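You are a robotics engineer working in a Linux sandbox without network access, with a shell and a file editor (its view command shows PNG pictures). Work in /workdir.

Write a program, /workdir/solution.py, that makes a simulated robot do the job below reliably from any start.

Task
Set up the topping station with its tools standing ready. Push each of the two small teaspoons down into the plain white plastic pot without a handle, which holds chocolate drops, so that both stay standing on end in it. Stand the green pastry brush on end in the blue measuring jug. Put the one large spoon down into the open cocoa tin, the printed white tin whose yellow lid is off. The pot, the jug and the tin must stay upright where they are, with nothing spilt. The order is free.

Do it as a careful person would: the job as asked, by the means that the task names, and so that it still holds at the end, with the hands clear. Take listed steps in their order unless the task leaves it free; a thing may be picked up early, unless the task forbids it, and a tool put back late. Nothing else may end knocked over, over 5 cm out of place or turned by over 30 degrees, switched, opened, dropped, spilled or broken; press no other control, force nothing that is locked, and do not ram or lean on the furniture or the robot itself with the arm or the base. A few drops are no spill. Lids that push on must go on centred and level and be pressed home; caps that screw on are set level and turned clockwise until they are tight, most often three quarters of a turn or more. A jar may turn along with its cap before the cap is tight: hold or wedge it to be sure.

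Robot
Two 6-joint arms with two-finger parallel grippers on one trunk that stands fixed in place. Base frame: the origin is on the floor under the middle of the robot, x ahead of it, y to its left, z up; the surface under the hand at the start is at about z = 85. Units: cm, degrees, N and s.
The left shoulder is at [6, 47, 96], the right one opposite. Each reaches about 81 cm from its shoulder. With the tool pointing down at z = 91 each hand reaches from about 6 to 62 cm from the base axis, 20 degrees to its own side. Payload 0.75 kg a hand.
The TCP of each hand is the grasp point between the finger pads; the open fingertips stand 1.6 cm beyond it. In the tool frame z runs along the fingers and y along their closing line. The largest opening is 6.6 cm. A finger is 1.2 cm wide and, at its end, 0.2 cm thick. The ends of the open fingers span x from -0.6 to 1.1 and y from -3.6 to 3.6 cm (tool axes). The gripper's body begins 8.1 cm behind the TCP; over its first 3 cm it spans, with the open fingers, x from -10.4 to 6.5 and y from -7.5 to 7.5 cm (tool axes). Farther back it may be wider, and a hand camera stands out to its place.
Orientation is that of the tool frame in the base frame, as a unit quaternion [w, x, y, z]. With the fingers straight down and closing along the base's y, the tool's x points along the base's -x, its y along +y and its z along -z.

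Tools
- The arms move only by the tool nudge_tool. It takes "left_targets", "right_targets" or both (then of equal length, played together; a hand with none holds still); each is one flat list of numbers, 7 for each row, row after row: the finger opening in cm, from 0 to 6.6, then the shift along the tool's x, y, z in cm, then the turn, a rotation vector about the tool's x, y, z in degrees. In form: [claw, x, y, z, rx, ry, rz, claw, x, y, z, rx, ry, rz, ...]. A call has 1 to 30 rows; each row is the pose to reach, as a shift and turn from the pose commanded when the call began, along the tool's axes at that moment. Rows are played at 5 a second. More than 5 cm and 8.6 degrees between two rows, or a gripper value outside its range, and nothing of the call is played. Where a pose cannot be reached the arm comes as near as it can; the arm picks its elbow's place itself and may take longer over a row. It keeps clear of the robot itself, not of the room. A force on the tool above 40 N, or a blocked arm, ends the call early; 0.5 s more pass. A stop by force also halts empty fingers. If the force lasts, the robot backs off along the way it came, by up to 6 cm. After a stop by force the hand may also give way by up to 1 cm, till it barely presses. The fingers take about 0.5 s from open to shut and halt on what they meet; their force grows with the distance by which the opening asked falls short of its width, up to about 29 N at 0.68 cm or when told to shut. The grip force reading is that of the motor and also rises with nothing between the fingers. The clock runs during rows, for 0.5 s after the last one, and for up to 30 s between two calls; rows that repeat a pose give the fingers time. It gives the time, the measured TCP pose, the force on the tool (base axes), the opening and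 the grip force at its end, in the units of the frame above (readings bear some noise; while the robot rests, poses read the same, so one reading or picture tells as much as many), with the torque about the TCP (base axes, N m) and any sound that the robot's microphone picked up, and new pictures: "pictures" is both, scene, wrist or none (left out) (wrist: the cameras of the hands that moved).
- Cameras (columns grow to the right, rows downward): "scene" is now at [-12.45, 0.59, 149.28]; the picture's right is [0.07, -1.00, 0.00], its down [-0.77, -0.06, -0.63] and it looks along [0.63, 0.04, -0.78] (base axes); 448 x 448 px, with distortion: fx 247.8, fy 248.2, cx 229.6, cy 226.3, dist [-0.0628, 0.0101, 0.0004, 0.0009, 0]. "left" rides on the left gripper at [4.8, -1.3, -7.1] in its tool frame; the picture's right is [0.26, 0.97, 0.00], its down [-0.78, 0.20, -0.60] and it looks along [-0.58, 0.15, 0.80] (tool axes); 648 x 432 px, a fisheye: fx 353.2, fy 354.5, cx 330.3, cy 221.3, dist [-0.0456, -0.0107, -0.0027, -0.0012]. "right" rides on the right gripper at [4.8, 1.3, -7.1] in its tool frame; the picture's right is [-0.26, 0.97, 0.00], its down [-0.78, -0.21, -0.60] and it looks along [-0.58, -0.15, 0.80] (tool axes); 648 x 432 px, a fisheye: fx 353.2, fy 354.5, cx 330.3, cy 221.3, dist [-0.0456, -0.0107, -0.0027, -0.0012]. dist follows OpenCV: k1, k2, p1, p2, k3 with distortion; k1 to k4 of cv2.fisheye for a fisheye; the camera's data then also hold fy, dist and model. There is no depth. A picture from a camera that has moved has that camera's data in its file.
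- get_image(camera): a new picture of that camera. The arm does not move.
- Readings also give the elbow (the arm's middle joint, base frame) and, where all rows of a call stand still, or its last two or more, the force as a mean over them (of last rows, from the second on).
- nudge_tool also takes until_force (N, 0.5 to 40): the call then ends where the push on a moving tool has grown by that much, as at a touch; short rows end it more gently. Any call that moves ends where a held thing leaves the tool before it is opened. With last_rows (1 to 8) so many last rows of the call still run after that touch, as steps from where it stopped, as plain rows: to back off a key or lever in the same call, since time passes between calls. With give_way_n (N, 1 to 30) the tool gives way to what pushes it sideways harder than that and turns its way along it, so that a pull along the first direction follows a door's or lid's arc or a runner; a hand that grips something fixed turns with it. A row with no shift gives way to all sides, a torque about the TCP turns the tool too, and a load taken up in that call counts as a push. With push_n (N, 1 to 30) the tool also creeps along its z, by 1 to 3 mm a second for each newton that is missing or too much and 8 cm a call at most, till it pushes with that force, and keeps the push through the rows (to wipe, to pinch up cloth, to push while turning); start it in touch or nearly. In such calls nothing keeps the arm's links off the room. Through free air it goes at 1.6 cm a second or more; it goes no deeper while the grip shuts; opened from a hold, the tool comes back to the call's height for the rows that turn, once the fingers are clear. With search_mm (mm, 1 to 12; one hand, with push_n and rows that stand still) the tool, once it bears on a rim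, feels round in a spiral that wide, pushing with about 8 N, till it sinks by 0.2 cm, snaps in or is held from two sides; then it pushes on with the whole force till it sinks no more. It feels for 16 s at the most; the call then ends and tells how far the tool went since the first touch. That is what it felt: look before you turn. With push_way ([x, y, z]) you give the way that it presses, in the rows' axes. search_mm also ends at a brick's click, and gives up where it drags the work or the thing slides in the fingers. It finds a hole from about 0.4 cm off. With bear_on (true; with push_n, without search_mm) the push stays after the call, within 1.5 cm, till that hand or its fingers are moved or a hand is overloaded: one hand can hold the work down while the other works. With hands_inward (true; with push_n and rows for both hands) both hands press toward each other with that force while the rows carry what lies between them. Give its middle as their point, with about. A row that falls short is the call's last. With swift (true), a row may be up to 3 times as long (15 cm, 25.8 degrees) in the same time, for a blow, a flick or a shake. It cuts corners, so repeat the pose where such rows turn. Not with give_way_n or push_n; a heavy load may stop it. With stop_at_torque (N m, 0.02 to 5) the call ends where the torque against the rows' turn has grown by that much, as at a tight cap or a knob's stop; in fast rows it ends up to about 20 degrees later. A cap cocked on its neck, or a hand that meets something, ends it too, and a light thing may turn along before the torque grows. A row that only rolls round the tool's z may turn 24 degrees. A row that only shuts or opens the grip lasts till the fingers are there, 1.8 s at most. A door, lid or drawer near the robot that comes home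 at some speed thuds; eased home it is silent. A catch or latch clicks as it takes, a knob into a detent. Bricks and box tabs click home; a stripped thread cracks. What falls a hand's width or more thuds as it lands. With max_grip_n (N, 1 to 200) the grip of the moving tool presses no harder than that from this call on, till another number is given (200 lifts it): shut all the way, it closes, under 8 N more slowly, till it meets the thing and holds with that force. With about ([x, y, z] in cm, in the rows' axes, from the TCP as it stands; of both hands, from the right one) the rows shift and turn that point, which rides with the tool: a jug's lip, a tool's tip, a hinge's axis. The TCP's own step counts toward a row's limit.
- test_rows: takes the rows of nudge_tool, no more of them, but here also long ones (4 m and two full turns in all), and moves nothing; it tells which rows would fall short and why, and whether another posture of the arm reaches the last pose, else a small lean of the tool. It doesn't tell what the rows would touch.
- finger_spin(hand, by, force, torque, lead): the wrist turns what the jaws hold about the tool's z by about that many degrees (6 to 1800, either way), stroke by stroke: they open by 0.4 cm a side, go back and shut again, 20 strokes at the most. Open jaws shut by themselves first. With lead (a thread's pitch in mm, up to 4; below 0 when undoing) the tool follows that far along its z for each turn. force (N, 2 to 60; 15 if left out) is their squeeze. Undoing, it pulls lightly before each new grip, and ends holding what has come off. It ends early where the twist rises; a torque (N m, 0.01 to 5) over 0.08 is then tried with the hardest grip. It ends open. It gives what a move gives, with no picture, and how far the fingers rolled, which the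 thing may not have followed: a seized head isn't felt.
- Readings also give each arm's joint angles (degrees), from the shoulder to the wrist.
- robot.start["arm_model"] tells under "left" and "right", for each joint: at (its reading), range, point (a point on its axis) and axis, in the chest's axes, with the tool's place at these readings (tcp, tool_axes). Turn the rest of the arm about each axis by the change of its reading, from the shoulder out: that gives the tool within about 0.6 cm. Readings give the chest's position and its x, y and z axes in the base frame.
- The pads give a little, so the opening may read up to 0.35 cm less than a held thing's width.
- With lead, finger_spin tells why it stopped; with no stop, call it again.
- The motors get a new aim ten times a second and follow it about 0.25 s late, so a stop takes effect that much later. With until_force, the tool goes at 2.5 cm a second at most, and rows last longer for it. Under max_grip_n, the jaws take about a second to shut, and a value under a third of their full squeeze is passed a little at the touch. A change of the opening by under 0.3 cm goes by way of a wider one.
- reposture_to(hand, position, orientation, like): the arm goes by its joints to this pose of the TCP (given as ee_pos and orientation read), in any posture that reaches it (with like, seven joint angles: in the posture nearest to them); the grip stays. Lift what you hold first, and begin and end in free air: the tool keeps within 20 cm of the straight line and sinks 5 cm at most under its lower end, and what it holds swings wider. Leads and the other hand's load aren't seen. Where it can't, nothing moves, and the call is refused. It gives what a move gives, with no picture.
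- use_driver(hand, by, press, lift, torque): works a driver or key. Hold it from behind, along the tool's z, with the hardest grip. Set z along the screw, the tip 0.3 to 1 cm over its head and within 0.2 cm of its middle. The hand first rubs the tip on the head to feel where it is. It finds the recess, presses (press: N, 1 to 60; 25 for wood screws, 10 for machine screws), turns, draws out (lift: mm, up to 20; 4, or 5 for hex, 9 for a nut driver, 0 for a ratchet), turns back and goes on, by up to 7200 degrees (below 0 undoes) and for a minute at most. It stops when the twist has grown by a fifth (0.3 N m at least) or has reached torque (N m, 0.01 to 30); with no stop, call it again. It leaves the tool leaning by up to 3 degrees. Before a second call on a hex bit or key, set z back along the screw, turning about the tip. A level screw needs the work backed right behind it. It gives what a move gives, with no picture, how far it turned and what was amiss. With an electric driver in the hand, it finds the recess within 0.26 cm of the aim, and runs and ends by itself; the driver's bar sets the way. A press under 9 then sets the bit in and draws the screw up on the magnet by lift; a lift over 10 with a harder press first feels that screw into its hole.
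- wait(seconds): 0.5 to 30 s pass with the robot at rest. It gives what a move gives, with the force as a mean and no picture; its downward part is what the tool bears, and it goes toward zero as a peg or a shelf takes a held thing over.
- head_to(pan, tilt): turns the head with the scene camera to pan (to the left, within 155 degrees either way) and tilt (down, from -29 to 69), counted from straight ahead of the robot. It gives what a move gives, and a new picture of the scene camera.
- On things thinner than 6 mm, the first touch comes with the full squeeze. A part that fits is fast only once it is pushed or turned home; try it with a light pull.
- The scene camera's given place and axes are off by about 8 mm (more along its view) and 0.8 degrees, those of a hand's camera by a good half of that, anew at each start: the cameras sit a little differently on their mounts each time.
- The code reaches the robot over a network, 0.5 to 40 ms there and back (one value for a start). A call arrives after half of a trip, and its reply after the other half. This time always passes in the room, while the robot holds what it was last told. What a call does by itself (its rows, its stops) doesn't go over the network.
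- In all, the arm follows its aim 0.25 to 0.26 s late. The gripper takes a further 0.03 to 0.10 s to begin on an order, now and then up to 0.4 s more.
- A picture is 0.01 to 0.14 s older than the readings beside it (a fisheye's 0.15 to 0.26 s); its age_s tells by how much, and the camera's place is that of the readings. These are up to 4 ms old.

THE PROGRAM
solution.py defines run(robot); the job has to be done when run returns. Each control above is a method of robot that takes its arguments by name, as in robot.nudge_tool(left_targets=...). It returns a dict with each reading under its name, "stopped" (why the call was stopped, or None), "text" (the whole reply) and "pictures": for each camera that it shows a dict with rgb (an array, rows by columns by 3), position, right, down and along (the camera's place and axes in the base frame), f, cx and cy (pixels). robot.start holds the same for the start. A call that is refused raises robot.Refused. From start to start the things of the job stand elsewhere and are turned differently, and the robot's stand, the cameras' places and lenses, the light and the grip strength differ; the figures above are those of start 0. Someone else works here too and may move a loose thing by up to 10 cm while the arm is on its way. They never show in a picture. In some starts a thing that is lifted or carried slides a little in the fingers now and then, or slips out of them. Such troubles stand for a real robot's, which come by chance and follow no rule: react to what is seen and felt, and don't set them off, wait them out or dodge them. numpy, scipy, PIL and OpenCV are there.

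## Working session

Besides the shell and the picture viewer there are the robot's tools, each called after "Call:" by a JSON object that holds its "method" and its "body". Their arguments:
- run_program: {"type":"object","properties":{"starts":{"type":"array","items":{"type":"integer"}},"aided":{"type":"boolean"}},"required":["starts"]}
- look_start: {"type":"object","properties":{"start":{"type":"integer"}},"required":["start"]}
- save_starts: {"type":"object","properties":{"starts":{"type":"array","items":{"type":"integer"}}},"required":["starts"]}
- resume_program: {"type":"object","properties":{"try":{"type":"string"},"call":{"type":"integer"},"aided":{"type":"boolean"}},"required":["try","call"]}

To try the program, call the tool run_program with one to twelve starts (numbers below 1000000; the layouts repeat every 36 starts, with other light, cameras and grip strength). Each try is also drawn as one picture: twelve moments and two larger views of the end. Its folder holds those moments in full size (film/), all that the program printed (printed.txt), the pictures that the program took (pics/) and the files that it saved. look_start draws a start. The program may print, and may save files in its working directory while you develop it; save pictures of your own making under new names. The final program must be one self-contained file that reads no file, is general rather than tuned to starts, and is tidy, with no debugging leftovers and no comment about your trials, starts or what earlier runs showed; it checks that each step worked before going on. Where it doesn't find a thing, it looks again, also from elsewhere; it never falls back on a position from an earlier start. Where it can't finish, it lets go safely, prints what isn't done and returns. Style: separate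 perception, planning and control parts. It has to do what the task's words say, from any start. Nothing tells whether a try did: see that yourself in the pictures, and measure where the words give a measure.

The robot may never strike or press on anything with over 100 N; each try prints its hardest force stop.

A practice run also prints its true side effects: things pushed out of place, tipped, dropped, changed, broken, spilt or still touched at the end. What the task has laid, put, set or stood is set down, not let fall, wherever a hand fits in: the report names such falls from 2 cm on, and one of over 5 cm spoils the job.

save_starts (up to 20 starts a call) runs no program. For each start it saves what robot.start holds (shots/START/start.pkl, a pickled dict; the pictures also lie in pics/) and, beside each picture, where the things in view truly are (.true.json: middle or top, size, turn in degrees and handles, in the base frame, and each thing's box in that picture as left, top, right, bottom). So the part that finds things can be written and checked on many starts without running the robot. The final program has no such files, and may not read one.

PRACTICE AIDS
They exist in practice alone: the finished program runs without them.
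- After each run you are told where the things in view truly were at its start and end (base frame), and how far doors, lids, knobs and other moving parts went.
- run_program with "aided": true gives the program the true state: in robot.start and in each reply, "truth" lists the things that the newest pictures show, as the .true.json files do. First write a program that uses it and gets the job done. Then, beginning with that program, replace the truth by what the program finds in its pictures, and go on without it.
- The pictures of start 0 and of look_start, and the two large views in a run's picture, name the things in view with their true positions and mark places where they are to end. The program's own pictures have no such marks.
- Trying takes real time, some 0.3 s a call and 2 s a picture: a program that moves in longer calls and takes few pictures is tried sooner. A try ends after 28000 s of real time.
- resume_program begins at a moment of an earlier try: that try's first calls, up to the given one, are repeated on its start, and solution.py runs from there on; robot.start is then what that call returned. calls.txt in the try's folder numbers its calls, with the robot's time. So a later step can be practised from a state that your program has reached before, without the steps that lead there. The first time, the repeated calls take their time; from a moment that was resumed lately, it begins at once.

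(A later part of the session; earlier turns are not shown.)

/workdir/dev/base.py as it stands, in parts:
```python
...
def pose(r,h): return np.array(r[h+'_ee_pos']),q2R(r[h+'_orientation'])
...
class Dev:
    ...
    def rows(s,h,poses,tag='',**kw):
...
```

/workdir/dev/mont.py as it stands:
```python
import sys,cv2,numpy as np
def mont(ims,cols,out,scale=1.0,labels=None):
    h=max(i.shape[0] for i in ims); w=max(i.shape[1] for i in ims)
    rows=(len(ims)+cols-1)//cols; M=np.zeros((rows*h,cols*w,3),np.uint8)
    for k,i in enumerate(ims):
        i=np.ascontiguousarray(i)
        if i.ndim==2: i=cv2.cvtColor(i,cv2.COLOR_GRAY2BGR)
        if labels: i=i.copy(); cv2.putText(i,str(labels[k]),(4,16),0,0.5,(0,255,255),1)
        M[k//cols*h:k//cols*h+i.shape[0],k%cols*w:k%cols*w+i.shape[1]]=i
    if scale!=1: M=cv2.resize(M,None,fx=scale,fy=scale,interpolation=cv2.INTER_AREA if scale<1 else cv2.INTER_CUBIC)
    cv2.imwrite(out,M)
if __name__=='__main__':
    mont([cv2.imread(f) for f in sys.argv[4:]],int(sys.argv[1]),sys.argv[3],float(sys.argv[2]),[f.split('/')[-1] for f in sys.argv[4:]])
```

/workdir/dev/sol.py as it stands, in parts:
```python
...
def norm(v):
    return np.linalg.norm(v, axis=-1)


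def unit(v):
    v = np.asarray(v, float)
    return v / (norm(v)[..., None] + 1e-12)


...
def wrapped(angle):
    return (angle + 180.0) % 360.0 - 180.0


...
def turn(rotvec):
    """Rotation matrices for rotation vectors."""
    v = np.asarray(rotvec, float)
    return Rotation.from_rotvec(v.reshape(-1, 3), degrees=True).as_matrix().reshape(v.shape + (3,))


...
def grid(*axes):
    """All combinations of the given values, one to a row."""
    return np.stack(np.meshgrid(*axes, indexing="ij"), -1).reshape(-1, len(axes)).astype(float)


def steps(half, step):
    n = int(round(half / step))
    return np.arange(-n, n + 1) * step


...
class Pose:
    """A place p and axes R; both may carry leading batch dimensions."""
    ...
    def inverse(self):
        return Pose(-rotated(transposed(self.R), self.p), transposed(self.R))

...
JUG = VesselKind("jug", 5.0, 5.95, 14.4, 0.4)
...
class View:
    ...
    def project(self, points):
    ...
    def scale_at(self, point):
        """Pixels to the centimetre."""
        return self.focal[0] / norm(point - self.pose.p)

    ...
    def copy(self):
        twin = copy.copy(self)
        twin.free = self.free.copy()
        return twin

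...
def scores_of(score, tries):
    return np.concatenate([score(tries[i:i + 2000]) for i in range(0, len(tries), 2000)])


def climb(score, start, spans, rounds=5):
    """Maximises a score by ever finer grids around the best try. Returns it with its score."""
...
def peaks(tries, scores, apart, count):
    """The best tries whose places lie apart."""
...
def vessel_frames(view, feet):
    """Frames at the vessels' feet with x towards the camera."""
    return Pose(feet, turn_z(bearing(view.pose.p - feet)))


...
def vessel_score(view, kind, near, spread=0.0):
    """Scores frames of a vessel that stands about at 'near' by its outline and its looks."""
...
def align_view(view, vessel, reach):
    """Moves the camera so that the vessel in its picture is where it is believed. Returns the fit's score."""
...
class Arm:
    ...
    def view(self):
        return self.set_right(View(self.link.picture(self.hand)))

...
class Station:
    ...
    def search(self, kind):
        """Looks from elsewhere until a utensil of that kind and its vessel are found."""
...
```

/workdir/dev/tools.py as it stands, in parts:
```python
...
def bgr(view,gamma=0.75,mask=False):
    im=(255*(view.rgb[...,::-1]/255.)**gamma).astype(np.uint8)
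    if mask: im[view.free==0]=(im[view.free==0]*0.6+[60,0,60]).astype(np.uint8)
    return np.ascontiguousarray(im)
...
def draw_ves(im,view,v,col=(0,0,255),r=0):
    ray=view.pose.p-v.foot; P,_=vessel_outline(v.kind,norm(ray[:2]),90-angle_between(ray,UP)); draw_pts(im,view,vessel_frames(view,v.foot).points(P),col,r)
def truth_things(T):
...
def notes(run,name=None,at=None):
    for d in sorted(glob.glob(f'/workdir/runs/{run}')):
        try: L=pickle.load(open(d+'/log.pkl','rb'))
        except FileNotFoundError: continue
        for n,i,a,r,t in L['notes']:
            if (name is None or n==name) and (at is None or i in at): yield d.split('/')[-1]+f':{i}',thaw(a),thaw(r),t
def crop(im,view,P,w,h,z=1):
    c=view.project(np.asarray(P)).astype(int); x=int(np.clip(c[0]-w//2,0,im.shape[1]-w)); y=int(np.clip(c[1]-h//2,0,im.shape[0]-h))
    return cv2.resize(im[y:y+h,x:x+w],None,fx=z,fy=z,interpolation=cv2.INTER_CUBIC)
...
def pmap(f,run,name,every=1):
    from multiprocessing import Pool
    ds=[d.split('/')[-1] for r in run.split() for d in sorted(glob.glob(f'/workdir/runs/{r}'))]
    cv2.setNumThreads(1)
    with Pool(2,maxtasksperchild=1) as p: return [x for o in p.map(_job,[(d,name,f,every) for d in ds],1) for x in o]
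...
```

View /workdir/dev/m.png

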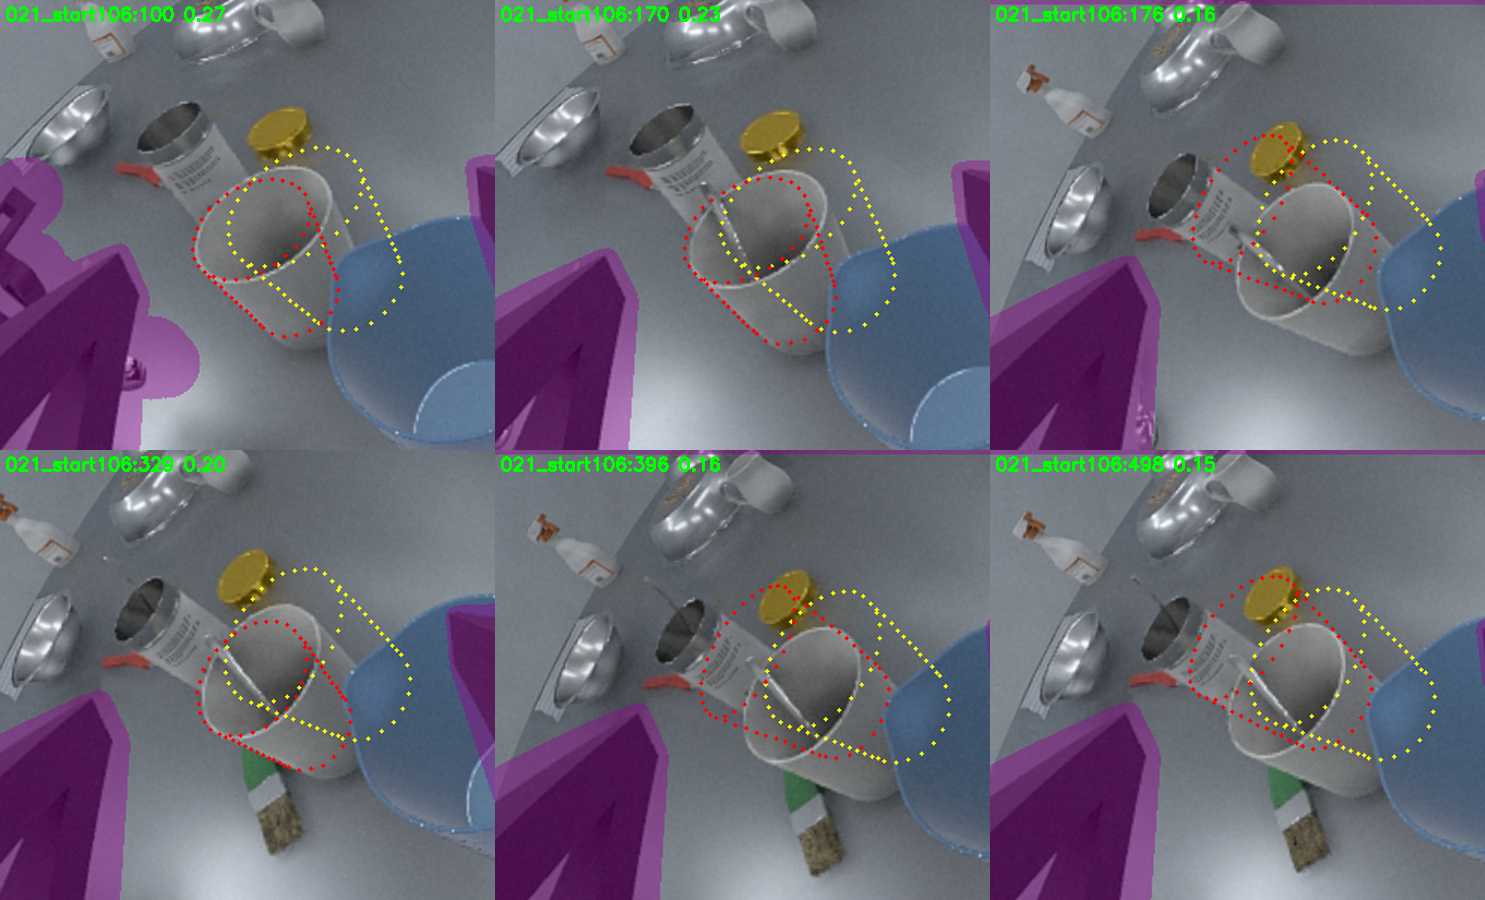

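```bash
cd /workdir && cat > dev/t_al2.py <<'E'
from tools import *
def f(tag,a,r,T):
    v,ves,reach=a
    if ves.kind is JUG: return None
    v.edges; v.blue; v.grey; v.warm
    v1=v.copy(); s1=align_view(v1,ves,reach)
    v2=v.copy(); v2.free[cv2.dilate(v.blue,np.ones((5,5)))>0.4]=0; s2=align_view(v2,ves,reach)
    d=norm(v1.project(ves.mouth)-v2.project(ves.mouth))/v1.scale_at(ves.mouth)
    return f'{tag} {ves.kind.name} {s1:.2f} {s2:.2f} px-diff {d:.1f}cm cam {norm(v1.pose.p-v2.pose.p):.1f} moved {norm(v2.pose.p-v.pose.p):.1f} masked {1-v2.free.sum()/v.free.sum():.2f}'
if __name__=='__main__':
    for x in pmap(f,'021* 020* 019*','align_view'): print(x)
E
cd dev && OMP_NUM_THREADS=1 timeout 570 python t_al2.py
```

```text
021_start106:100 pot 0.27 0.76 px-diff 1.0cm cam 8.3 moved 1.9 masked 0.10
021_start106:170 pot 0.23 0.69 px-diff 1.0cm cam 4.8 moved 0.9 masked 0.08
021_start106:176 pot 0.16 0.65 px-diff 5.2cm cam 5.1 moved 2.3 masked 0.05
021_start106:182 pot 0.15 0.64 px-diff 5.4cm cam 9.0 moved 2.3 masked 0.06
021_start106:268 tin 0.63 0.63 px-diff 0.0cm cam 0.0 moved 2.5 masked 0.01
021_start106:329 pot 0.20 0.65 px-diff 1.0cm cam 8.2 moved 1.8 masked 0.05
021_start106:335 pot 0.24 0.68 px-diff 0.9cm cam 7.5 moved 1.4 masked 0.05
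021_start106:341 pot 0.19 0.65 px-diff 5.5cm cam 6.0 moved 1.7 masked 0.05
021_start106:396 pot 0.16 0.69 px-diff 4.9cm cam 6.8 moved 2.1 masked 0.06
021_start106:402 pot 0.19 0.65 px-diff 5.1cm cam 6.9 moved 0.5 masked 0.05
021_start106:408 pot 0.16 0.67 px-diff 5.8cm cam 8.3 moved 1.3 masked 0.05
021_start106:498 pot 0.15 0.63 px-diff 4.9cm cam 5.0 moved 2.0 masked 0.06
021_start106:504 pot 0.20 0.67 px-diff 5.2cm cam 7.6 moved 1.3 masked 0.05
021_start106:510 pot 0.17 0.66 px-diff 3.9cm cam 6.2 moved 0.9 masked 0.05
021_start106:565 pot 0.19 0.70 px-diff 3.4cm cam 5.7 moved 1.7 masked 0.05
021_start106:571 pot 0.25 0.69 px-diff 1.2cm cam 7.8 moved 1.6 masked 0.05
021_start106:577 pot 0.24 0.69 px-diff 0.6cm cam 6.4 moved 1.6 masked 0.05
021_start114:67 pot 0.66 0.66 px-diff 0.0cm cam 0.0 moved 1.2 masked 0.01
021_start114:172 pot 0.66 0.66 px-diff 0.0cm cam 0.0 moved 1.2 masked 0.01
021_start114:290 tin 0.59 0.59 px-diff 0.0cm cam 0.0 moved 3.1 masked 0.00
021_start19:74 pot 0.71 0.69 px-diff 0.2cm cam 1.2 moved 0.6 masked 0.04
021_start19:163 pot 0.55 0.45 px-diff 0.8cm cam 6.4 moved 6.2 masked 0.02
021_start19:334 tin 0.55 0.55 px-diff 0.0cm cam 0.0 moved 1.9 masked 0.00
021_start25:30 pot 0.45 0.75 px-diff 0.3cm cam 4.9 moved 2.7 masked 0.12
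021_start25:85 pot 0.65 0.65 px-diff 0.0cm cam 0.0 moved 2.2 masked 0.13
021_start25:224 tin 0.68 0.68 px-diff 0.0cm cam 0.0 moved 1.3 masked 0.06
021_start28:65 pot 0.69 0.69 px-diff 0.0cm cam 0.0 moved 5.0 masked 0.09
021_start28:176 pot 0.65 0.65 px-diff 0.2cm cam 1.9 moved 3.7 masked 0.10
021_start28:340 tin 0.57 0.57 px-diff 0.0cm cam 0.0 moved 2.8 masked 0.00
021_start29:39 pot 0.71 0.71 px-diff 0.0cm cam 0.2 moved 1.5 masked 0.04
021_start29:97 pot 0.63 0.63 px-diff 0.1cm cam 0.4 moved 1.2 masked 0.03
021_start29:240 tin 0.54 0.54 px-diff 0.0cm cam 0.0 moved 2.0 masked 0.01
020_start17:87 tin 0.67 0.67 px-diff 0.0cm cam 0.0 moved 1.0 masked 0.00
020_start17:146 pot 0.65 0.65 px-diff 0.0cm cam 0.0 moved 1.8 masked 0.02
020_start17:155 pot 0.64 0.64 px-diff 0.0cm cam 0.0 moved 3.2 masked 0.02
020_start17:212 pot 0.64 0.64 px-diff 0.0cm cam 0.0 moved 0.5 masked 0.01
020_start19:96 tin 0.53 0.53 px-diff 0.0cm cam 0.0 moved 1.8 masked 0.00
020_start19:236 pot 0.63 0.63 px-diff 0.1cm cam 0.3 moved 1.7 masked 0.03
020_start19:245 pot 0.56 0.56 px-diff 0.0cm cam 0.0 moved 2.4 masked 0.04
020_start19:306 pot 0.68 0.67 px-diff 0.1cm cam 1.4 moved 1.4 masked 0.03
020_start19:314 pot 0.50 0.50 px-diff 0.0cm cam 0.0 moved 2.0 masked 0.01
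020_start19:322 pot 0.56 0.53 px-diff 0.0cm cam 0.5 moved 1.8 masked 0.03
020_start19:417 pot 0.63 0.63 px-diff 0.0cm cam 0.3 moved 1.6 masked 0.03
020_start19:426 pot 0.50 0.50 px-diff 0.0cm cam 0.0 moved 1.1 masked 0.00
020_start20:84 tin 0.68 0.68 px-diff 0.0cm cam 0.0 moved 2.0 masked 0.00
020_start20:141 pot 0.75 0.74 px-diff 0.1cm cam 0.4 moved 1.2 masked 0.04
020_start20:206 pot 0.59 0.61 px-diff 0.1cm cam 0.1 moved 2.5 masked 0.04
020_start25:124 tin 0.66 0.66 px-diff 0.0cm cam 0.0 moved 1.7 masked 0.02
020_start25:189 pot 0.45 0.63 px-diff 0.3cm cam 2.7 moved 1.1 masked 0.15
020_start25:198 pot 0.68 0.68 px-diff 0.0cm cam 0.0 moved 1.5 masked 0.04
020_start26:89 tin 0.53 0.53 px-diff 0.0cm cam 0.0 moved 2.3 masked 0.00
020_start26:148 pot 0.74 0.74 px-diff 0.0cm cam 0.0 moved 4.0 masked 0.04
020_start26:199 pot 0.69 0.69 px-diff 0.0cm cam 0.0 moved 4.0 masked 0.04
020_start29:118 tin 0.63 0.63 px-diff 0.0cm cam 0.0 moved 2.1 masked 0.00
020_start29:126 tin 0.53 0.53 px-diff 0.0cm cam 0.0 moved 5.2 masked 0.01
020_start29:261 pot 0.70 0.70 px-diff 0.1cm cam 0.5 moved 1.7 masked 0.04
020_start29:269 pot 0.68 0.68 px-diff 0.0cm cam 0.4 moved 2.5 masked 0.05
020_start29:322 pot 0.68 0.67 px-diff 0.1cm cam 1.0 moved 1.5 masked 0.04
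020_start29:330 pot 0.64 0.64 px-diff 0.0cm cam 0.0 moved 1.4 masked 0.05
019_start102:136 tin 0.58 0.58 px-diff 0.0cm cam 0.0 moved 1.7 masked 0.00
019_start102:193 pot 0.64 0.63 px-diff 0.0cm cam 0.4 moved 2.3 masked 0.04
019_start102:251 pot 0.66 0.66 px-diff 0.0cm cam 0.3 moved 2.5 masked 0.02
019_start105:164 pot 0.60 0.60 px-diff 0.0cm cam 0.0 moved 2.6 masked 0.03
019_start105:221 pot 0.66 0.66 px-diff 0.0cm cam 0.0 moved 2.9 masked 0.03
019_start105:278 tin 0.63 0.63 px-diff 0.0cm cam 0.0 moved 1.2 masked 0.03
019_start105:336 tin 0.54 0.54 px-diff 0.0cm cam 0.0 moved 1.1 masked 0.00
019_start73:107 tin 0.73 0.73 px-diff 0.0cm cam 0.0 moved 1.8 masked 0.00
019_start73:166 pot 0.64 0.64 px-diff 0.0cm cam 0.0 moved 2.0 masked 0.03
019_start73:174 pot 0.67 0.67 px-diff 0.0cm cam 0.0 moved 1.5 masked 0.05
019_start73:267 pot 0.62 0.62 px-diff 0.0cm cam 0.0 moved 3.1 masked 0.05
019_start78:83 tin 0.68 0.68 px-diff 0.0cm cam 0.0 moved 1.8 masked 0.00
019_start78:177 pot 0.68 0.68 px-diff 0.0cm cam 0.0 moved 1.6 masked 0.03
019_start78:186 pot 0.69 0.69 px-diff 0.0cm cam 0.0 moved 1.4 masked 0.04
019_start78:236 pot 0.61 0.61 px-diff 0.0cm cam 0.0 moved 1.0 masked 0.01
019_start78:245 pot 0.61 0.61 px-diff 0.0cm cam 0.0 moved 1.7 masked 0.00
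019_start80:96 tin 0.57 0.57 px-diff 0.0cm cam 0.0 moved 1.3 masked 0.00
019_start80:152 pot 0.57 0.57 px-diff 0.0cm cam 0.0 moved 1.6 masked 0.04
019_start80:160 pot 0.64 0.64 px-diff 0.0cm cam 0.0 moved 2.8 masked 0.08
019_start80:210 pot 0.59 0.59 px-diff 0.0cm cam 0.0 moved 1.8 masked 0.04
019_start80:218 pot 0.75 0.75 px-diff 0.0cm cam 0.0 moved 1.6 masked 0.00
019_start80:243 pot 0.48 0.48 px-diff 0.0cm cam 0.0 moved 1.9 masked 0.02
019_start80:271 pot 0.58 0.58 px-diff 0.0cm cam 0.0 moved 0.8 masked 0.08
019_start80:346 pot 0.68 0.68 px-diff 0.0cm cam 0.0 moved 3.2 masked 0.00
019_start80:352 pot 0.65 0.65 px-diff 0.0cm cam 0.0 moved 3.0 masked 0.00
019_start82:84 tin 0.56 0.56 px-diff 0.0cm cam 0.0 moved 2.1 masked 0.00
019_start82:174 pot 0.61 0.59 px-diff 0.1cm cam 0.4 moved 1.1 masked 0.05
019_start82:183 pot 0.50 0.50 px-diff 0.0cm cam 0.0 moved 1.0 masked 0.03
019_start84:126 tin 0.63 0.63 px-diff 0.0cm cam 0.0 moved 1.1 masked 0.00
019_start84:230 pot 0.66 0.65 px-diff 0.0cm cam 0.6 moved 1.8 masked 0.02
019_start84:284 pot 0.56 0.56 px-diff 0.0cm cam 0.0 moved 2.7 masked 0.04
019_start88:110 tin 0.62 0.62 px-diff 0.0cm cam 0.0 moved 1.3 masked 0.00
019_start88:167 pot 0.60 0.60 px-diff 0.1cm cam 0.2 moved 3.5 masked 0.03
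019_start88:270 pot 0.61 0.60 px-diff 0.0cm cam 0.2 moved 3.4 masked 0.03
019_start90:90 tin 0.66 0.66 px-diff 0.0cm cam 0.0 moved 1.5 masked 0.00
019_start90:193 pot 0.65 0.65 px-diff 0.0cm cam 0.0 moved 1.6 masked 0.05
019_start90:202 pot 0.57 0.57 px-diff 0.0cm cam 0.0 moved 0.5 masked 0.07
019_start90:211 pot 0.61 0.61 px-diff 0.0cm cam 0.0 moved 1.2 masked 0.07
019_start90:305 pot 0.66 0.66 px-diff 0.0cm cam 0.0 moved 1.6 masked 0.05
019_start90:314 pot 0.59 0.59 px-diff 0.0cm cam 0.0 moved 2.8 masked 0.13
019_start90:323 pot 0.58 0.58 px-diff 0.0cm cam 0.0 moved 2.8 masked 0.11
019_start95:99 tin 0.71 0.71 px-diff 0.0cm cam 0.0 moved 1.7 masked 0.00
019_start95:197 pot 0.60 0.60 px-diff 0.0cm cam 0.0 moved 1.6 masked 0.03
019_start95:297 pot 0.66 0.66 px-diff 0.0cm cam 0.0 moved 1.8 masked 0.04
019_start95:305 pot 0.48 0.48 px-diff 0.0cm cam 0.0 moved 3.8 masked 0.00
```

```bash
cd /workdir && cat > dev/t_al3.py <<'E'
from tools import *
def align2(view, vessel, reach):
    base = vessel_frames(view, vessel.foot)
    ray = unit(vessel.mouth - view.pose.p)
    axes = np.array([base.R[:, 1], np.cross(ray, base.R[:, 1]), ray])
    def frames(rows):
        R = turn(rows[:, 3:] @ base.R.T[:2]) @ base.R
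        return Pose(vessel.mouth + rows[:, :3] @ axes - R[:, :, 2] * vessel.kind.height, R)
    def scoring(spread):
        score = vessel_score(view, vessel.kind, vessel.foot, spread * view.scale_at(vessel.mouth))
        return lambda rows: score(frames(rows)) - 0.015 * np.sum((rows[:, 2:] / [3, 4, 4]) ** 2, -1)
    coarse, middle, fine = scoring(0.4), scoring(0.15), scoring(0)
    tries = grid(steps(reach, 0.6), steps(reach, 0.6), (-3, 0, 3), (-4, 0, 4), (-4, 0, 4))
    starts = [climb(coarse, start, (0.5, 0.5, 2, 3, 3), 4)[0] for start in peaks(tries, scores_of(coarse, tries), 1.0, 4)]
    starts += [climb(middle, start, (0.4, 0.4, 2, 3, 3), 4)[0] for start in starts]
    fits=[climb(fine, start, (0.25, 0.25, 1.2, 2, 2), 7) for start in starts]
    best, score = max(fits, key=lambda fit: fit[1])
    view.pose = base @ frames(best[None])[0].inverse() @ view.pose
    return score,best,[round(f[1],2) for f in fits]
def f(tag,a,r,T):
    v,ves,reach=a
    v.edges; v.blue; v.grey; v.warm
    if ves.kind is not JUG: v.free[cv2.dilate(v.blue,np.ones((5,5)))>0.4]=0
    v1=v.copy(); s1=align_view(v1,ves,reach)
    v2=v.copy(); s2,b,fits=align2(v2,ves,reach)
    if s2-s1>0.015 or s2<0.5: return f'{tag} {ves.kind.name} {s1:.2f} {s2:.2f} cam {norm(v1.pose.p-v2.pose.p):.1f} {b} {fits}'
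if __name__=='__main__':
    for x in pmap(f,'021* 020* 019*','align_view'): print(x)
E
cd dev && OMP_NUM_THREADS=1 timeout 570 python t_al3.py
```

```text
021_start106:176 pot 0.65 0.68 cam 1.2 [-3.22  0.43  0.18 -4.05 -2.23] [0.64, 0.63, 0.65, 0.63, 0.67, 0.67, 0.68, 0.67]
021_start106:238 jug 0.49 0.49 cam 0.2 [ 0.39  0.9   0.81 -1.01 -0.64] [0.47, 0.49, 0.47, 0.49, 0.48, 0.49, 0.49, 0.48]
021_start106:329 pot 0.65 0.67 cam 1.8 [-2.87  0.09 -0.86 -5.5  -0.29] [0.65, 0.63, 0.63, 0.64, 0.65, 0.63, 0.63, 0.67]
021_start19:163 pot 0.45 0.47 cam 0.5 [-1.13646068  0.89771716 -1.01179834  1.72841343  6.991816  ] [0.44, 0.35, 0.25, 0.45, 0.44, 0.43, 0.34, 0.47]
021_start19:221 jug 0.49 0.49 cam 0.0 [-0.39169516  0.19194084  1.0146176  -0.959384   -0.23494528] [0.47, 0.48, 0.49, 0.49, 0.48, 0.48, 0.47, 0.49]
020_start19:314 pot 0.50 0.50 cam 0.0 [ 1.0910621  -0.32709668 -0.16211603 -3.28348625 -0.53408415] [0.49, 0.38, 0.5, 0.47, 0.49, 0.35, 0.49, 0.49]
020_start25:36 jug 0.50 0.50 cam 0.0 [ 1.25440484  2.80451794  0.40458775 -4.31882704 -2.8790421 ] [0.5, 0.49, 0.5, 0.39, 0.49, 0.49, 0.49, 0.5]
019_start105:26 jug 0.47 0.47 cam 0.1 [-2.45089042 -0.11950914 -1.24125837  0.062      -0.61174353] [0.45, 0.47, 0.36, 0.34, 0.47, 0.47, 0.37, 0.39]
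019_start80:243 pot 0.48 0.48 cam 0.0 [-0.79100836 -0.1978     -1.41068403 -0.694656    2.0132    ] [0.48, 0.48, 0.45, 0.24, 0.48, 0.48, 0.47, 0.22]
019_start82:26 jug 0.45 0.45 cam 0.0 [ 2.03527862  1.52310006  1.38848    -4.84484496 -1.28567072] [0.45, 0.44, 0.43, 0.43, 0.44, 0.44, 0.44, 0.43]
019_start90:211 pot 0.61 0.67 cam 1.9 [-0.63667868  1.56752138 -1.40207994 -0.663344   -1.06985553] [0.61, 0.61, 0.59, 0.61, 0.66, 0.67, 0.66, 0.66]
019_start95:305 pot 0.48 0.48 cam 0.0 [-1.20242126 -1.721518   -2.86476557  2.922       3.35912928] [0.48, 0.39, 0.48, 0.47, 0.48, 0.47, 0.47, 0.48]
```

```bash
cd /workdir && cat > dev/t_al.py <<'E'
from tools import *
ims=[]
for run,at in (('021_start19',163),('020_start19',314),('019_start80',243),('019_start95',305)):
  for tag,(v,ves,reach),r,T in notes(run,'align_view',at=(at,)):
    v.blue; v.edges; v1=v.copy(); s1=align_view(v1,ves,reach)
    v.free[cv2.dilate(v.blue,np.ones((5,5)))>0.4]=0
    im=bgr(v,mask=True); draw_ves(im,v1,ves,(0,255,255),1); sc=align_view(v,ves,reach); draw_ves(im,v,ves,(0,0,255),1)
    im=crop(im,v,ves.mouth,240,240,2); cv2.putText(im,f'{tag} {s1:.2f} {sc:.2f}',(5,20),0,0.6,(0,255,0),2); ims.append(im)
cv2.imwrite('/workdir/dev/m.png',np.vstack([np.hstack(ims[:2]),np.hstack(ims[2:4])]))
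E
rm -f dev/m.png; cd dev && OMP_NUM_THREADS=1 timeout 500 python t_al.py
```

```text
(no output)
```

View /workdir/dev/m.png

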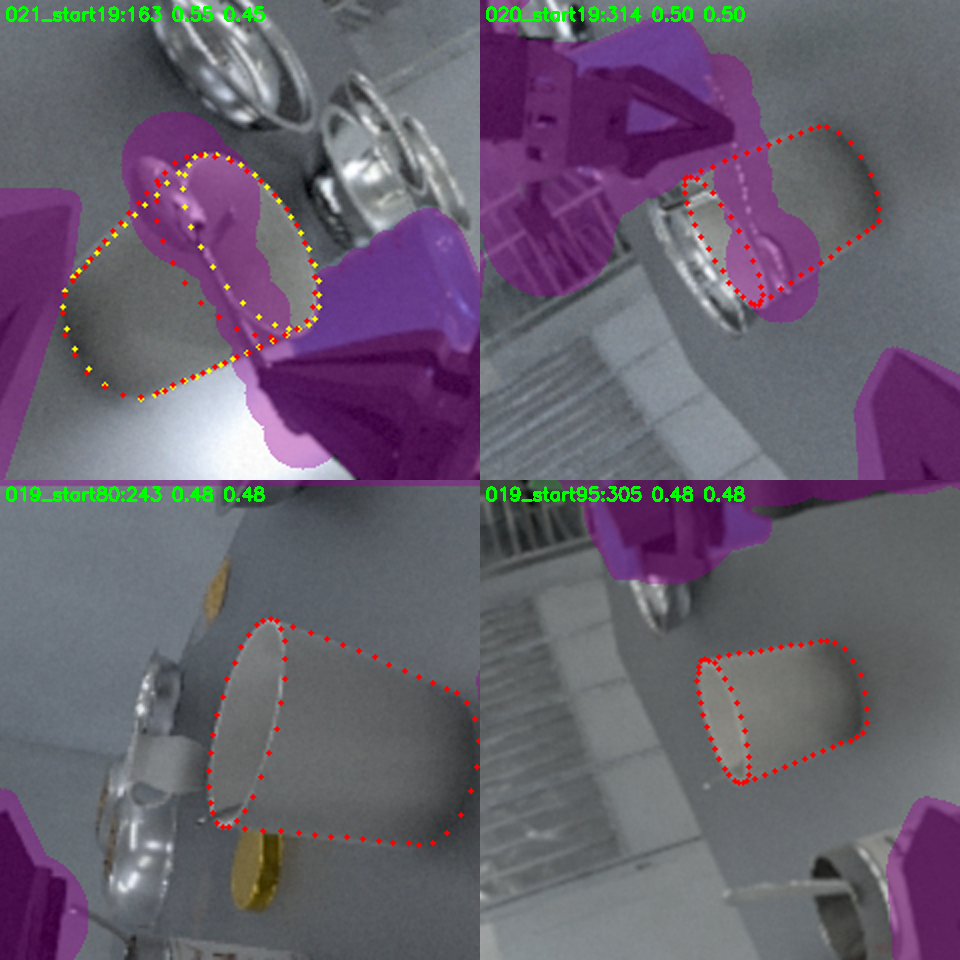

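```bash
cd /workdir && cat > dev/t_ph.py <<'E'
from tools import *
import re
def f(tag,a,r,T):
    s,v,kinds,area=a
    U,V=truth_things([t for t in T or () if t['centre'][2]<87.5 or 'pot' in t['name']])
    out=[]
    for u in r:
        m=[t for t in U if norm(t.middle-u.middle)<6]
        ok=[t for t in m if t.kind is u.kind and abs(wrapped(t.yaw-u.yaw))<15]
        out.append((tag,'wrist' if v.fisheye else 'scene',u.kind.name,round(u.score,2),'true' if ok else 'mis' if m else 'phantom',u.middle[:2].round(0).tolist(),round(u.yaw),norm(area.mean(0)-u.middle)<5 and len(area)<8000))
    return out
if __name__=='__main__':
    rows=[x for o in pmap(f,'021* 020* 019*','utensils_in') for x in o]
    pickle.dump(rows,open('ph.pkl','wb'))
    for cam in('scene','wrist'):
        for c in('true','mis','phantom'):
            s=np.array([r[3] for r in rows if r[1]==cam and r[4]==c]); print(cam,c,len(s),np.percentile(s,[0,2,10,50,90,98,100]))
    s=np.array([r[3] for r in rows if r[1]=='wrist' and r[4]=='true' and r[7]]); print('aimed',len(s),np.sort(s)[:20])
    print([r for r in rows if r[1]=='wrist' and r[4]=='phantom' and r[3]>0.3])
    print([r for r in rows if r[1]=='scene' and r[4]=='phantom' and r[3]>0.25 and '021_start25' not in r[0]])
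    h=[]
    for d in glob.glob('/workdir/runs/0[12]*/trace.txt'):
        if d.split('/')[-2][:3]>='019':
            L=open(d).read().split('\n')
            for i,l in enumerate(L):
                m=re.search(r'handle (-?[\d.]+)',l)
                if m and float(m[1])<0.45: h.append((float(m[1]),d.split('/')[-2],l,L[i+1][:60]))
    for x in sorted(h): print(x[1:])
E
cd dev && OMP_NUM_THREADS=1 timeout 570 python t_ph.py
```

```text
scene true 370 [0.24 0.28 0.31 0.41 0.53 0.62 0.63]
scene mis 31 [0.15 0.15 0.15 0.18 0.29 0.31 0.32]
scene phantom 274 [0.15 0.15 0.16 0.21 0.36 0.42 0.47]
wrist true 166 [0.18 0.26 0.4  0.52 0.62 0.69 0.72]
wrist mis 27 [0.15 0.15 0.16 0.22 0.33 0.38 0.39]
wrist phantom 126 [0.15 0.15 0.16 0.2  0.29 0.33 0.41]
aimed 137 [0.23 0.3  0.36 0.4  0.41 0.41 0.41 0.41 0.41 0.41 0.42 0.42 0.42 0.42 0.43 0.43 0.44 0.44 0.44 0.44]
[('021_start106:461', 'wrist', 'brush', 0.33, 'phantom', [64.0, 14.0], -129, np.False_), ('021_start19:42', 'wrist', 'teaspoon', 0.33, 'phantom', [42.0, -17.0], -1, np.False_), ('021_start25:265', 'wrist', 'teaspoon', 0.31, 'phantom', [31.0, -73.0], 141, np.False_), ('021_start25:267', 'wrist', 'teaspoon', 0.33, 'phantom', [45.0, -76.0], -155, np.False_), ('020_start19:171', 'wrist', 'teaspoon', 0.41, 'phantom', [43.0, -17.0], 4, np.False_), ('020_start20:63', 'wrist', 'spoon', 0.33, 'phantom', [22.0, -7.0], 86, np.False_), ('019_start82:241', 'wrist', 'teaspoon', 0.33, 'phantom', [81.0, -69.0], 18, np.False_), ('019_start82:264', 'wrist', 'spoon', 0.34, 'phantom', [24.0, -53.0], -90, np.False_)]
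[('021_start106:244', 'scene', 'brush', 0.37, 'phantom', [63.0, 15.0], -126, np.False_), ('021_start106:245', 'scene', 'brush', 0.35, 'phantom', [63.0, 15.0], -127, np.False_), ('021_start106:306', 'scene', 'brush', 0.34, 'phantom', [62.0, 15.0], -127, np.False_), ('021_start106:333', 'scene', 'brush', 0.34, 'phantom', [62.0, 15.0], -127, np.False_), ('021_start106:339', 'scene', 'brush', 0.35, 'phantom', [62.0, 15.0], -126, np.False_), ('021_start106:345', 'scene', 'brush', 0.33, 'phantom', [62.0, 15.0], -126, np.False_), ('021_start106:373', 'scene', 'brush', 0.37, 'phantom', [62.0, 15.0], -127, np.False_), ('021_start106:400', 'scene', 'brush', 0.37, 'phantom', [62.0, 15.0], -126, np.False_), ('021_start106:406', 'scene', 'brush', 0.33, 'phantom', [62.0, 15.0], -127, np.False_), ('021_start106:412', 'scene', 'brush', 0.36, 'phantom', [62.0, 15.0], -127, np.False_), ('021_start106:440', 'scene', 'brush', 0.36, 'phantom', [62.0, 15.0], -127, np.False_), ('021_start106:441', 'scene', 'brush', 0.35, 'phantom', [62.0, 15.0], -126, np.False_), ('021_start106:443', 'scene', 'brush', 0.38, 'phantom', [61.0, 15.0], -126, np.False_), ('021_start106:445', 'scene', 'brush', 0.31, 'phantom', [63.0, 15.0], -128, np.False_), ('021_start106:447', 'scene', 'brush', 0.33, 'phantom', [62.0, 15.0], -125, np.False_), ('021_start106:475', 'scene', 'brush', 0.36, 'phantom', [62.0, 15.0], -126, np.False_), ('021_start106:502', 'scene', 'brush', 0.38, 'phantom', [62.0, 15.0], -125, np.False_), ('021_start106:508', 'scene', 'brush', 0.36, 'phantom', [62.0, 15.0], -125, np.False_), ('021_start106:514', 'scene', 'brush', 0.38, 'phantom', [62.0, 15.0], -125, np.False_), ('021_start106:543', 'scene', 'brush', 0.39, 'phantom', [62.0, 15.0], -126, np.False_), ('021_start106:569', 'scene', 'brush', 0.38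, 'phantom', [62.0, 15.0], -125, np.False_), ('021_start106:575', 'scene', 'brush', 0.35, 'phantom', [62.0, 15.0], -126, np.False_), ('021_start106:581', 'scene', 'brush', 0.37, 'phantom', [62.0, 15.0], -126, np.False_), ('021_start106:610', 'scene', 'brush', 0.38, 'phantom', [62.0, 15.0], -126, np.False_), ('020_start19:212', 'scene', 'teaspoon', 0.27, 'phantom', [65.0, -40.0], -34, np.False_), ('020_start25:246', 'scene', 'teaspoon', 0.29, 'phantom', [70.0, 22.0], -173, np.False_), ('020_start25:250', 'scene', 'teaspoon', 0.29, 'phantom', [72.0, 22.0], -171, np.False_), ('020_start25:267', 'scene', 'teaspoon', 0.28, 'phantom', [68.0, 21.0], -171, np.False_), ('020_start25:278', 'scene', 'teaspoon', 0.26, 'phantom', [70.0, 22.0], -172, np.False_), ('019_start102:230', 'scene', 'spoon', 0.28, 'phantom', [88.0, 10.0], 179, np.False_), ('019_start105:367', 'scene', 'teaspoon', 0.37, 'phantom', [81.0, -2.0], 171, np.False_), ('019_start73:72', 'scene', 'brush', 0.3, 'phantom', [82.0, -34.0], 161, np.False_), ('019_start73:83', 'scene', 'brush', 0.27, 'phantom', [82.0, -34.0], 160, np.False_), ('019_start73:144', 'scene', 'brush', 0.26, 'phantom', [81.0, -34.0], 160, np.False_), ('019_start73:206', 'scene', 'teaspoon', 0.42, 'phantom', [77.0, 3.0], 171, np.False_), ('019_start73:244', 'scene', 'teaspoon', 0.44, 'phantom', [77.0, 3.0], 173, np.False_), ('019_start73:244', 'scene', 'brush', 0.28, 'phantom', [82.0, -34.0], 160, np.False_), ('019_start73:300', 'scene', 'teaspoon', 0.36, 'phantom', [78.0, 3.0], -12, np.False_), ('019_start73:300', 'scene', 'brush', 0.3, 'phantom', [82.0, -34.0], 160, np.False_), ('019_start78:61', 'scene', 'brush', 0.34, 'phantom', [75.0, -32.0], 161, np.False_), ('019_start78:115', 'scene', 'brush', 0.32, 'phantom', [81.0, -35.0], -19, np.False_),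 ('019_start78:154', 'scene', 'brush', 0.34, 'phantom', [83.0, -35.0], -16, np.False_), ('019_start78:214', 'scene', 'brush', 0.33, 'phantom', [83.0, -35.0], -15, np.False_), ('019_start78:282', 'scene', 'brush', 0.33, 'phantom', [81.0, -35.0], -19, np.False_), ('019_start78:288', 'scene', 'brush', 0.35, 'phantom', [82.0, -35.0], -17, np.False_), ('019_start78:294', 'scene', 'brush', 0.34, 'phantom', [81.0, -34.0], -18, np.False_), ('019_start78:298', 'scene', 'brush', 0.32, 'phantom', [81.0, -35.0], -20, np.False_), ('019_start78:302', 'scene', 'spoon', 0.26, 'phantom', [23.0, -63.0], 101, np.False_), ('019_start78:309', 'scene', 'brush', 0.34, 'phantom', [82.0, -35.0], -19, np.False_), ('019_start78:323', 'scene', 'brush', 0.35, 'phantom', [82.0, -35.0], -20, np.False_), ('019_start78:329', 'scene', 'brush', 0.34, 'phantom', [81.0, -35.0], -18, np.False_), ('019_start78:333', 'scene', 'brush', 0.36, 'phantom', [82.0, -34.0], -15, np.False_), ('019_start78:339', 'scene', 'brush', 0.33, 'phantom', [82.0, -35.0], -18, np.False_), ('019_start82:120', 'scene', 'teaspoon', 0.34, 'phantom', [84.0, 18.0], -174, np.False_), ('019_start82:147', 'scene', 'teaspoon', 0.31, 'phantom', [84.0, 17.0], -165, np.False_), ('019_start82:237', 'scene', 'spoon', 0.34, 'phantom', [83.0, 14.0], -176, np.False_), ('019_start82:237', 'scene', 'teaspoon', 0.31, 'phantom', [72.0, 11.0], -2, np.False_), ('019_start82:239', 'scene', 'teaspoon', 0.29, 'phantom', [75.0, -52.0], -162, np.False_), ('019_start82:249', 'scene', 'spoon', 0.34, 'phantom', [83.0, 14.0], -176, np.False_), ('019_start82:249', 'scene', 'teaspoon', 0.27, 'phantom', [70.0, 10.0], -3, np.False_), ('019_start82:249', 'scene', 'spoon', 0.27, 'phantom', [69.0, -8.0], 177, np.False_), ('019_start82:253', 'scene', 'spoon', 0.37, 'phantom',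 [82.0, 14.0], -175, np.False_), ('019_start82:253', 'scene', 'spoon', 0.28, 'phantom', [58.0, -6.0], 172, np.False_), ('019_start82:278', 'scene', 'spoon', 0.3, 'phantom', [84.0, 14.0], -176, np.False_), ('019_start82:280', 'scene', 'spoon', 0.26, 'phantom', [59.0, -6.0], 177, np.False_), ('019_start82:280', 'scene', 'teaspoon', 0.26, 'phantom', [84.0, 16.0], -171, np.False_), ('019_start90:68', 'scene', 'brush', 0.36, 'phantom', [84.0, -17.0], -8, np.False_), ('019_start90:124', 'scene', 'brush', 0.32, 'phantom', [76.0, -17.0], 179, np.False_), ('019_start90:172', 'scene', 'brush', 0.32, 'phantom', [82.0, -18.0], -11, np.False_), ('019_start90:172', 'scene', 'teaspoon', 0.32, 'phantom', [73.0, 26.0], -5, np.False_), ('019_start90:172', 'scene', 'teaspoon', 0.26, 'phantom', [77.0, -44.0], -173, np.False_), ('019_start90:244', 'scene', 'brush', 0.35, 'phantom', [75.0, -17.0], 178, np.False_), ('019_start90:244', 'scene', 'teaspoon', 0.26, 'phantom', [78.0, -44.0], -172, np.False_), ('019_start90:283', 'scene', 'brush', 0.34, 'phantom', [84.0, -18.0], -8, np.False_), ('019_start90:283', 'scene', 'teaspoon', 0.27, 'phantom', [78.0, -45.0], -173, np.False_), ('019_start90:358', 'scene', 'brush', 0.34, 'phantom', [75.0, -17.0], 178, np.False_), ('019_start95:76', 'scene', 'brush', 0.38, 'phantom', [75.0, -56.0], -43, np.False_), ('019_start95:137', 'scene', 'brush', 0.4, 'phantom', [75.0, -57.0], -43, np.False_), ('019_start95:137', 'scene', 'teaspoon', 0.27, 'phantom', [82.0, 7.0], 175, np.False_), ('019_start95:176', 'scene', 'brush', 0.39, 'phantom', [70.0, -51.0], 128, np.False_), ('019_start95:236', 'scene', 'brush', 0.42, 'phantom', [75.0, -56.0], -43, np.False_), ('019_start95:275', 'scene', 'brush', 0.36, 'phantom', [74.0, -55.0], -40, np.False_), ('019_start95:275',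 'scene', 'teaspoon', 0.27, 'phantom', [82.0, 8.0], 169, np.False_), ('019_start95:340', 'scene', 'brush', 0.38, 'phantom', [75.0, -56.0], -43, np.False_)]
('021_start28', '[109]    handle 0.10 [-0.6  2.1] -4 z85.0', "[109] TROUBLE ('the teaspoon is no longer under the hand',)")
('019_start80', '[70]    handle 0.11 [3.6 1. ] -1 z85.0', "[70] TROUBLE ('the spoon is no longer under the hand',)")
('021_start19', '[128]    handle 0.16 [ 1.2 -1.3] 13 z84.5', "[128] TROUBLE ('the teaspoon is no longer under the hand',)")
('019_start73', '[79]    handle 0.17 [-1.8  0. ] -2 z85.0', "[79] TROUBLE ('the spoon is no longer under the hand',)")
('021_start25', '[195]    handle 0.17 [-0.   1.8] -3 z85.0', "[195] TROUBLE ('the spoon is no longer under the hand',)")
('020_start19', '[188]    handle 0.27 [1.4 0.2] -1 z84.5', '[197]    handle 0.33 [2.  0.1] 2 z84.5')
('020_start25', '[83]    handle 0.28 [-1.8 -2. ] -2 z85.0', '[94]    handle 0.59 [-1.1 -0.1] -1 z84.7')
('020_start19', '[176]    handle 0.30 [1.8 0.7] 1 z85.0', '[188]    handle 0.27 [1.4 0.2] -1 z84.5')
('021_start29', '[12]    handle 0.30 [1.3 2.4] 4 z85.0', '[23]    handle 0.43 [ 3. -0.] -3 z84.5')
('019_start95', '[240]    handle 0.31 [-3.9 -3.2] -8 z85.0', '[243]    handle 0.60 [-1.6  0. ] 6 z85.0')
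('021_start25', '[192]    handle 0.31 [2.4 0.8] -3 z85.0', '[195]    handle 0.17 [-0.   1.8] -3 z85.0')
('019_start105', '[98]    handle 0.32 [1.2 0. ] 2 z85.0', '[109]    handle 0.35 [0.  0.1] 0 z84.9 frozen')
('020_start20', '[19]    handle 0.32 [0. 0.] 0 z85.3 frozen', '[22]   taken 2.4 hold 3.6')
('020_start19', '[197]    handle 0.33 [2.  0.1] 2 z84.5', '[207]    handle 0.45 [2.3 0.1] 1 z84.5')
('021_start19', '[116]    handle 0.33 [ 0.1 -2.4] -7 z85.0', '[128]    handle 0.16 [ 1.2 -1.3] 13 z84.5')
('019_start105', '[109]    handle 0.35 [0.  0.1] 0 z84.9 frozen', "[111] TROUBLE ('the left arm was stopped: stopped in row 4 (")
('019_start78', '[22]    handle 0.38 [ 0.  -0.1] -0 z85.2 frozen', '[25]   taken 2.2 hold 3.5')
('019_start88', '[105]    handle 0.38 [-0.   0.3] -1 z84.8 frozen', '[108]   taken 0.99 hold 5.7')
('020_start20', '[68]    handle 0.38 [-0.9 -1.8] 6 z85.0', '[79]    handle 0.76 [-0.3 -0.8] -9 z84.8')
('020_start25', '[104]    handle 0.39 [-2.8 -0.1] -2 z85.0', '[107]    handle 0.40 [ 2.4 -0. ] 2 z85.0')
('021_start19', '[149]    handle 0.39 [ 0.9 -0.1] 2 z84.8', '[158]    handle 0.41 [-0.   0.1] -1 z84.9')
('020_start19', '[22]    handle 0.40 [-0.   0.3] 1 z84.8 frozen', '[25]   taken 2.12 hold 3.5')
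('020_start25', '[107]    handle 0.40 [ 2.4 -0. ] 2 z85.0', '[119]    handle 0.41 [0.  0.6] -1 z84.6 frozen')
('021_start19', '[216]    handle 0.40 [-0.   0.3] 1 z84.8 frozen', '[219]   taken 2.13 hold 3.5')
('021_start19', '[59]    handle 0.40 [1.7 0.1] 5 z84.3', '[69]    handle 0.53 [-0.1 -0.1] -7 z84.3')
('019_start73', '[102]    handle 0.41 [0.  0.2] 0 z84.6 frozen', '[105]   taken 1.01 hold 5.7')
('020_start25', '[119]    handle 0.41 [0.  0.6] -1 z84.6 frozen', '[122]   taken 0.16 hold 5.8')
('021_start19', '[158]    handle 0.41 [-0.   0.1] -1 z84.9', '[161]   taken 0.16 hold 3.5')
('021_start25', '[206]    handle 0.41 [ 0.9 -0.1] -2 z85.0', '[218]    handle 0.52 [-0.   0.6] -0 z84.5 frozen')
('021_start28', '[290]    handle 0.42 [-0. -0.] 0 z85.0 frozen', '[299]    handle 0.55 [-0.   0.1] 2 z85.1 frozen')
('019_start105', '[95]    handle 0.43 [-2.2 -0. ] -1 z85.0', '[98]    handle 0.32 [1.2 0. ] 2 z85.0')
('020_start19', '[387]    handle 0.43 [0.1 0.1] 0 z85.0', '[401]    handle 0.47 [1.2 0. ] -2 z84.2')
('021_start25', '[203]    handle 0.43 [ 0.2 -0.4] 1 z85.0', '[206]    handle 0.41 [ 0.9 -0.1] -2 z85.0')
('021_start29', '[23]    handle 0.43 [ 3. -0.] -3 z84.5', '[34]    handle 0.69 [0.3 0.6] -1 z84.5')
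('019_start80', '[90]    handle 0.44 [ 0.  -0.1] 1 z85.1 frozen', '[93]   taken 0.99 hold 5.4')
('021_start19', '[306]    handle 0.44 [ 0. -0.] -1 z86.1 frozen', "[309] TROUBLE ('the right arm was stopped: stopped in row 8 ")
```

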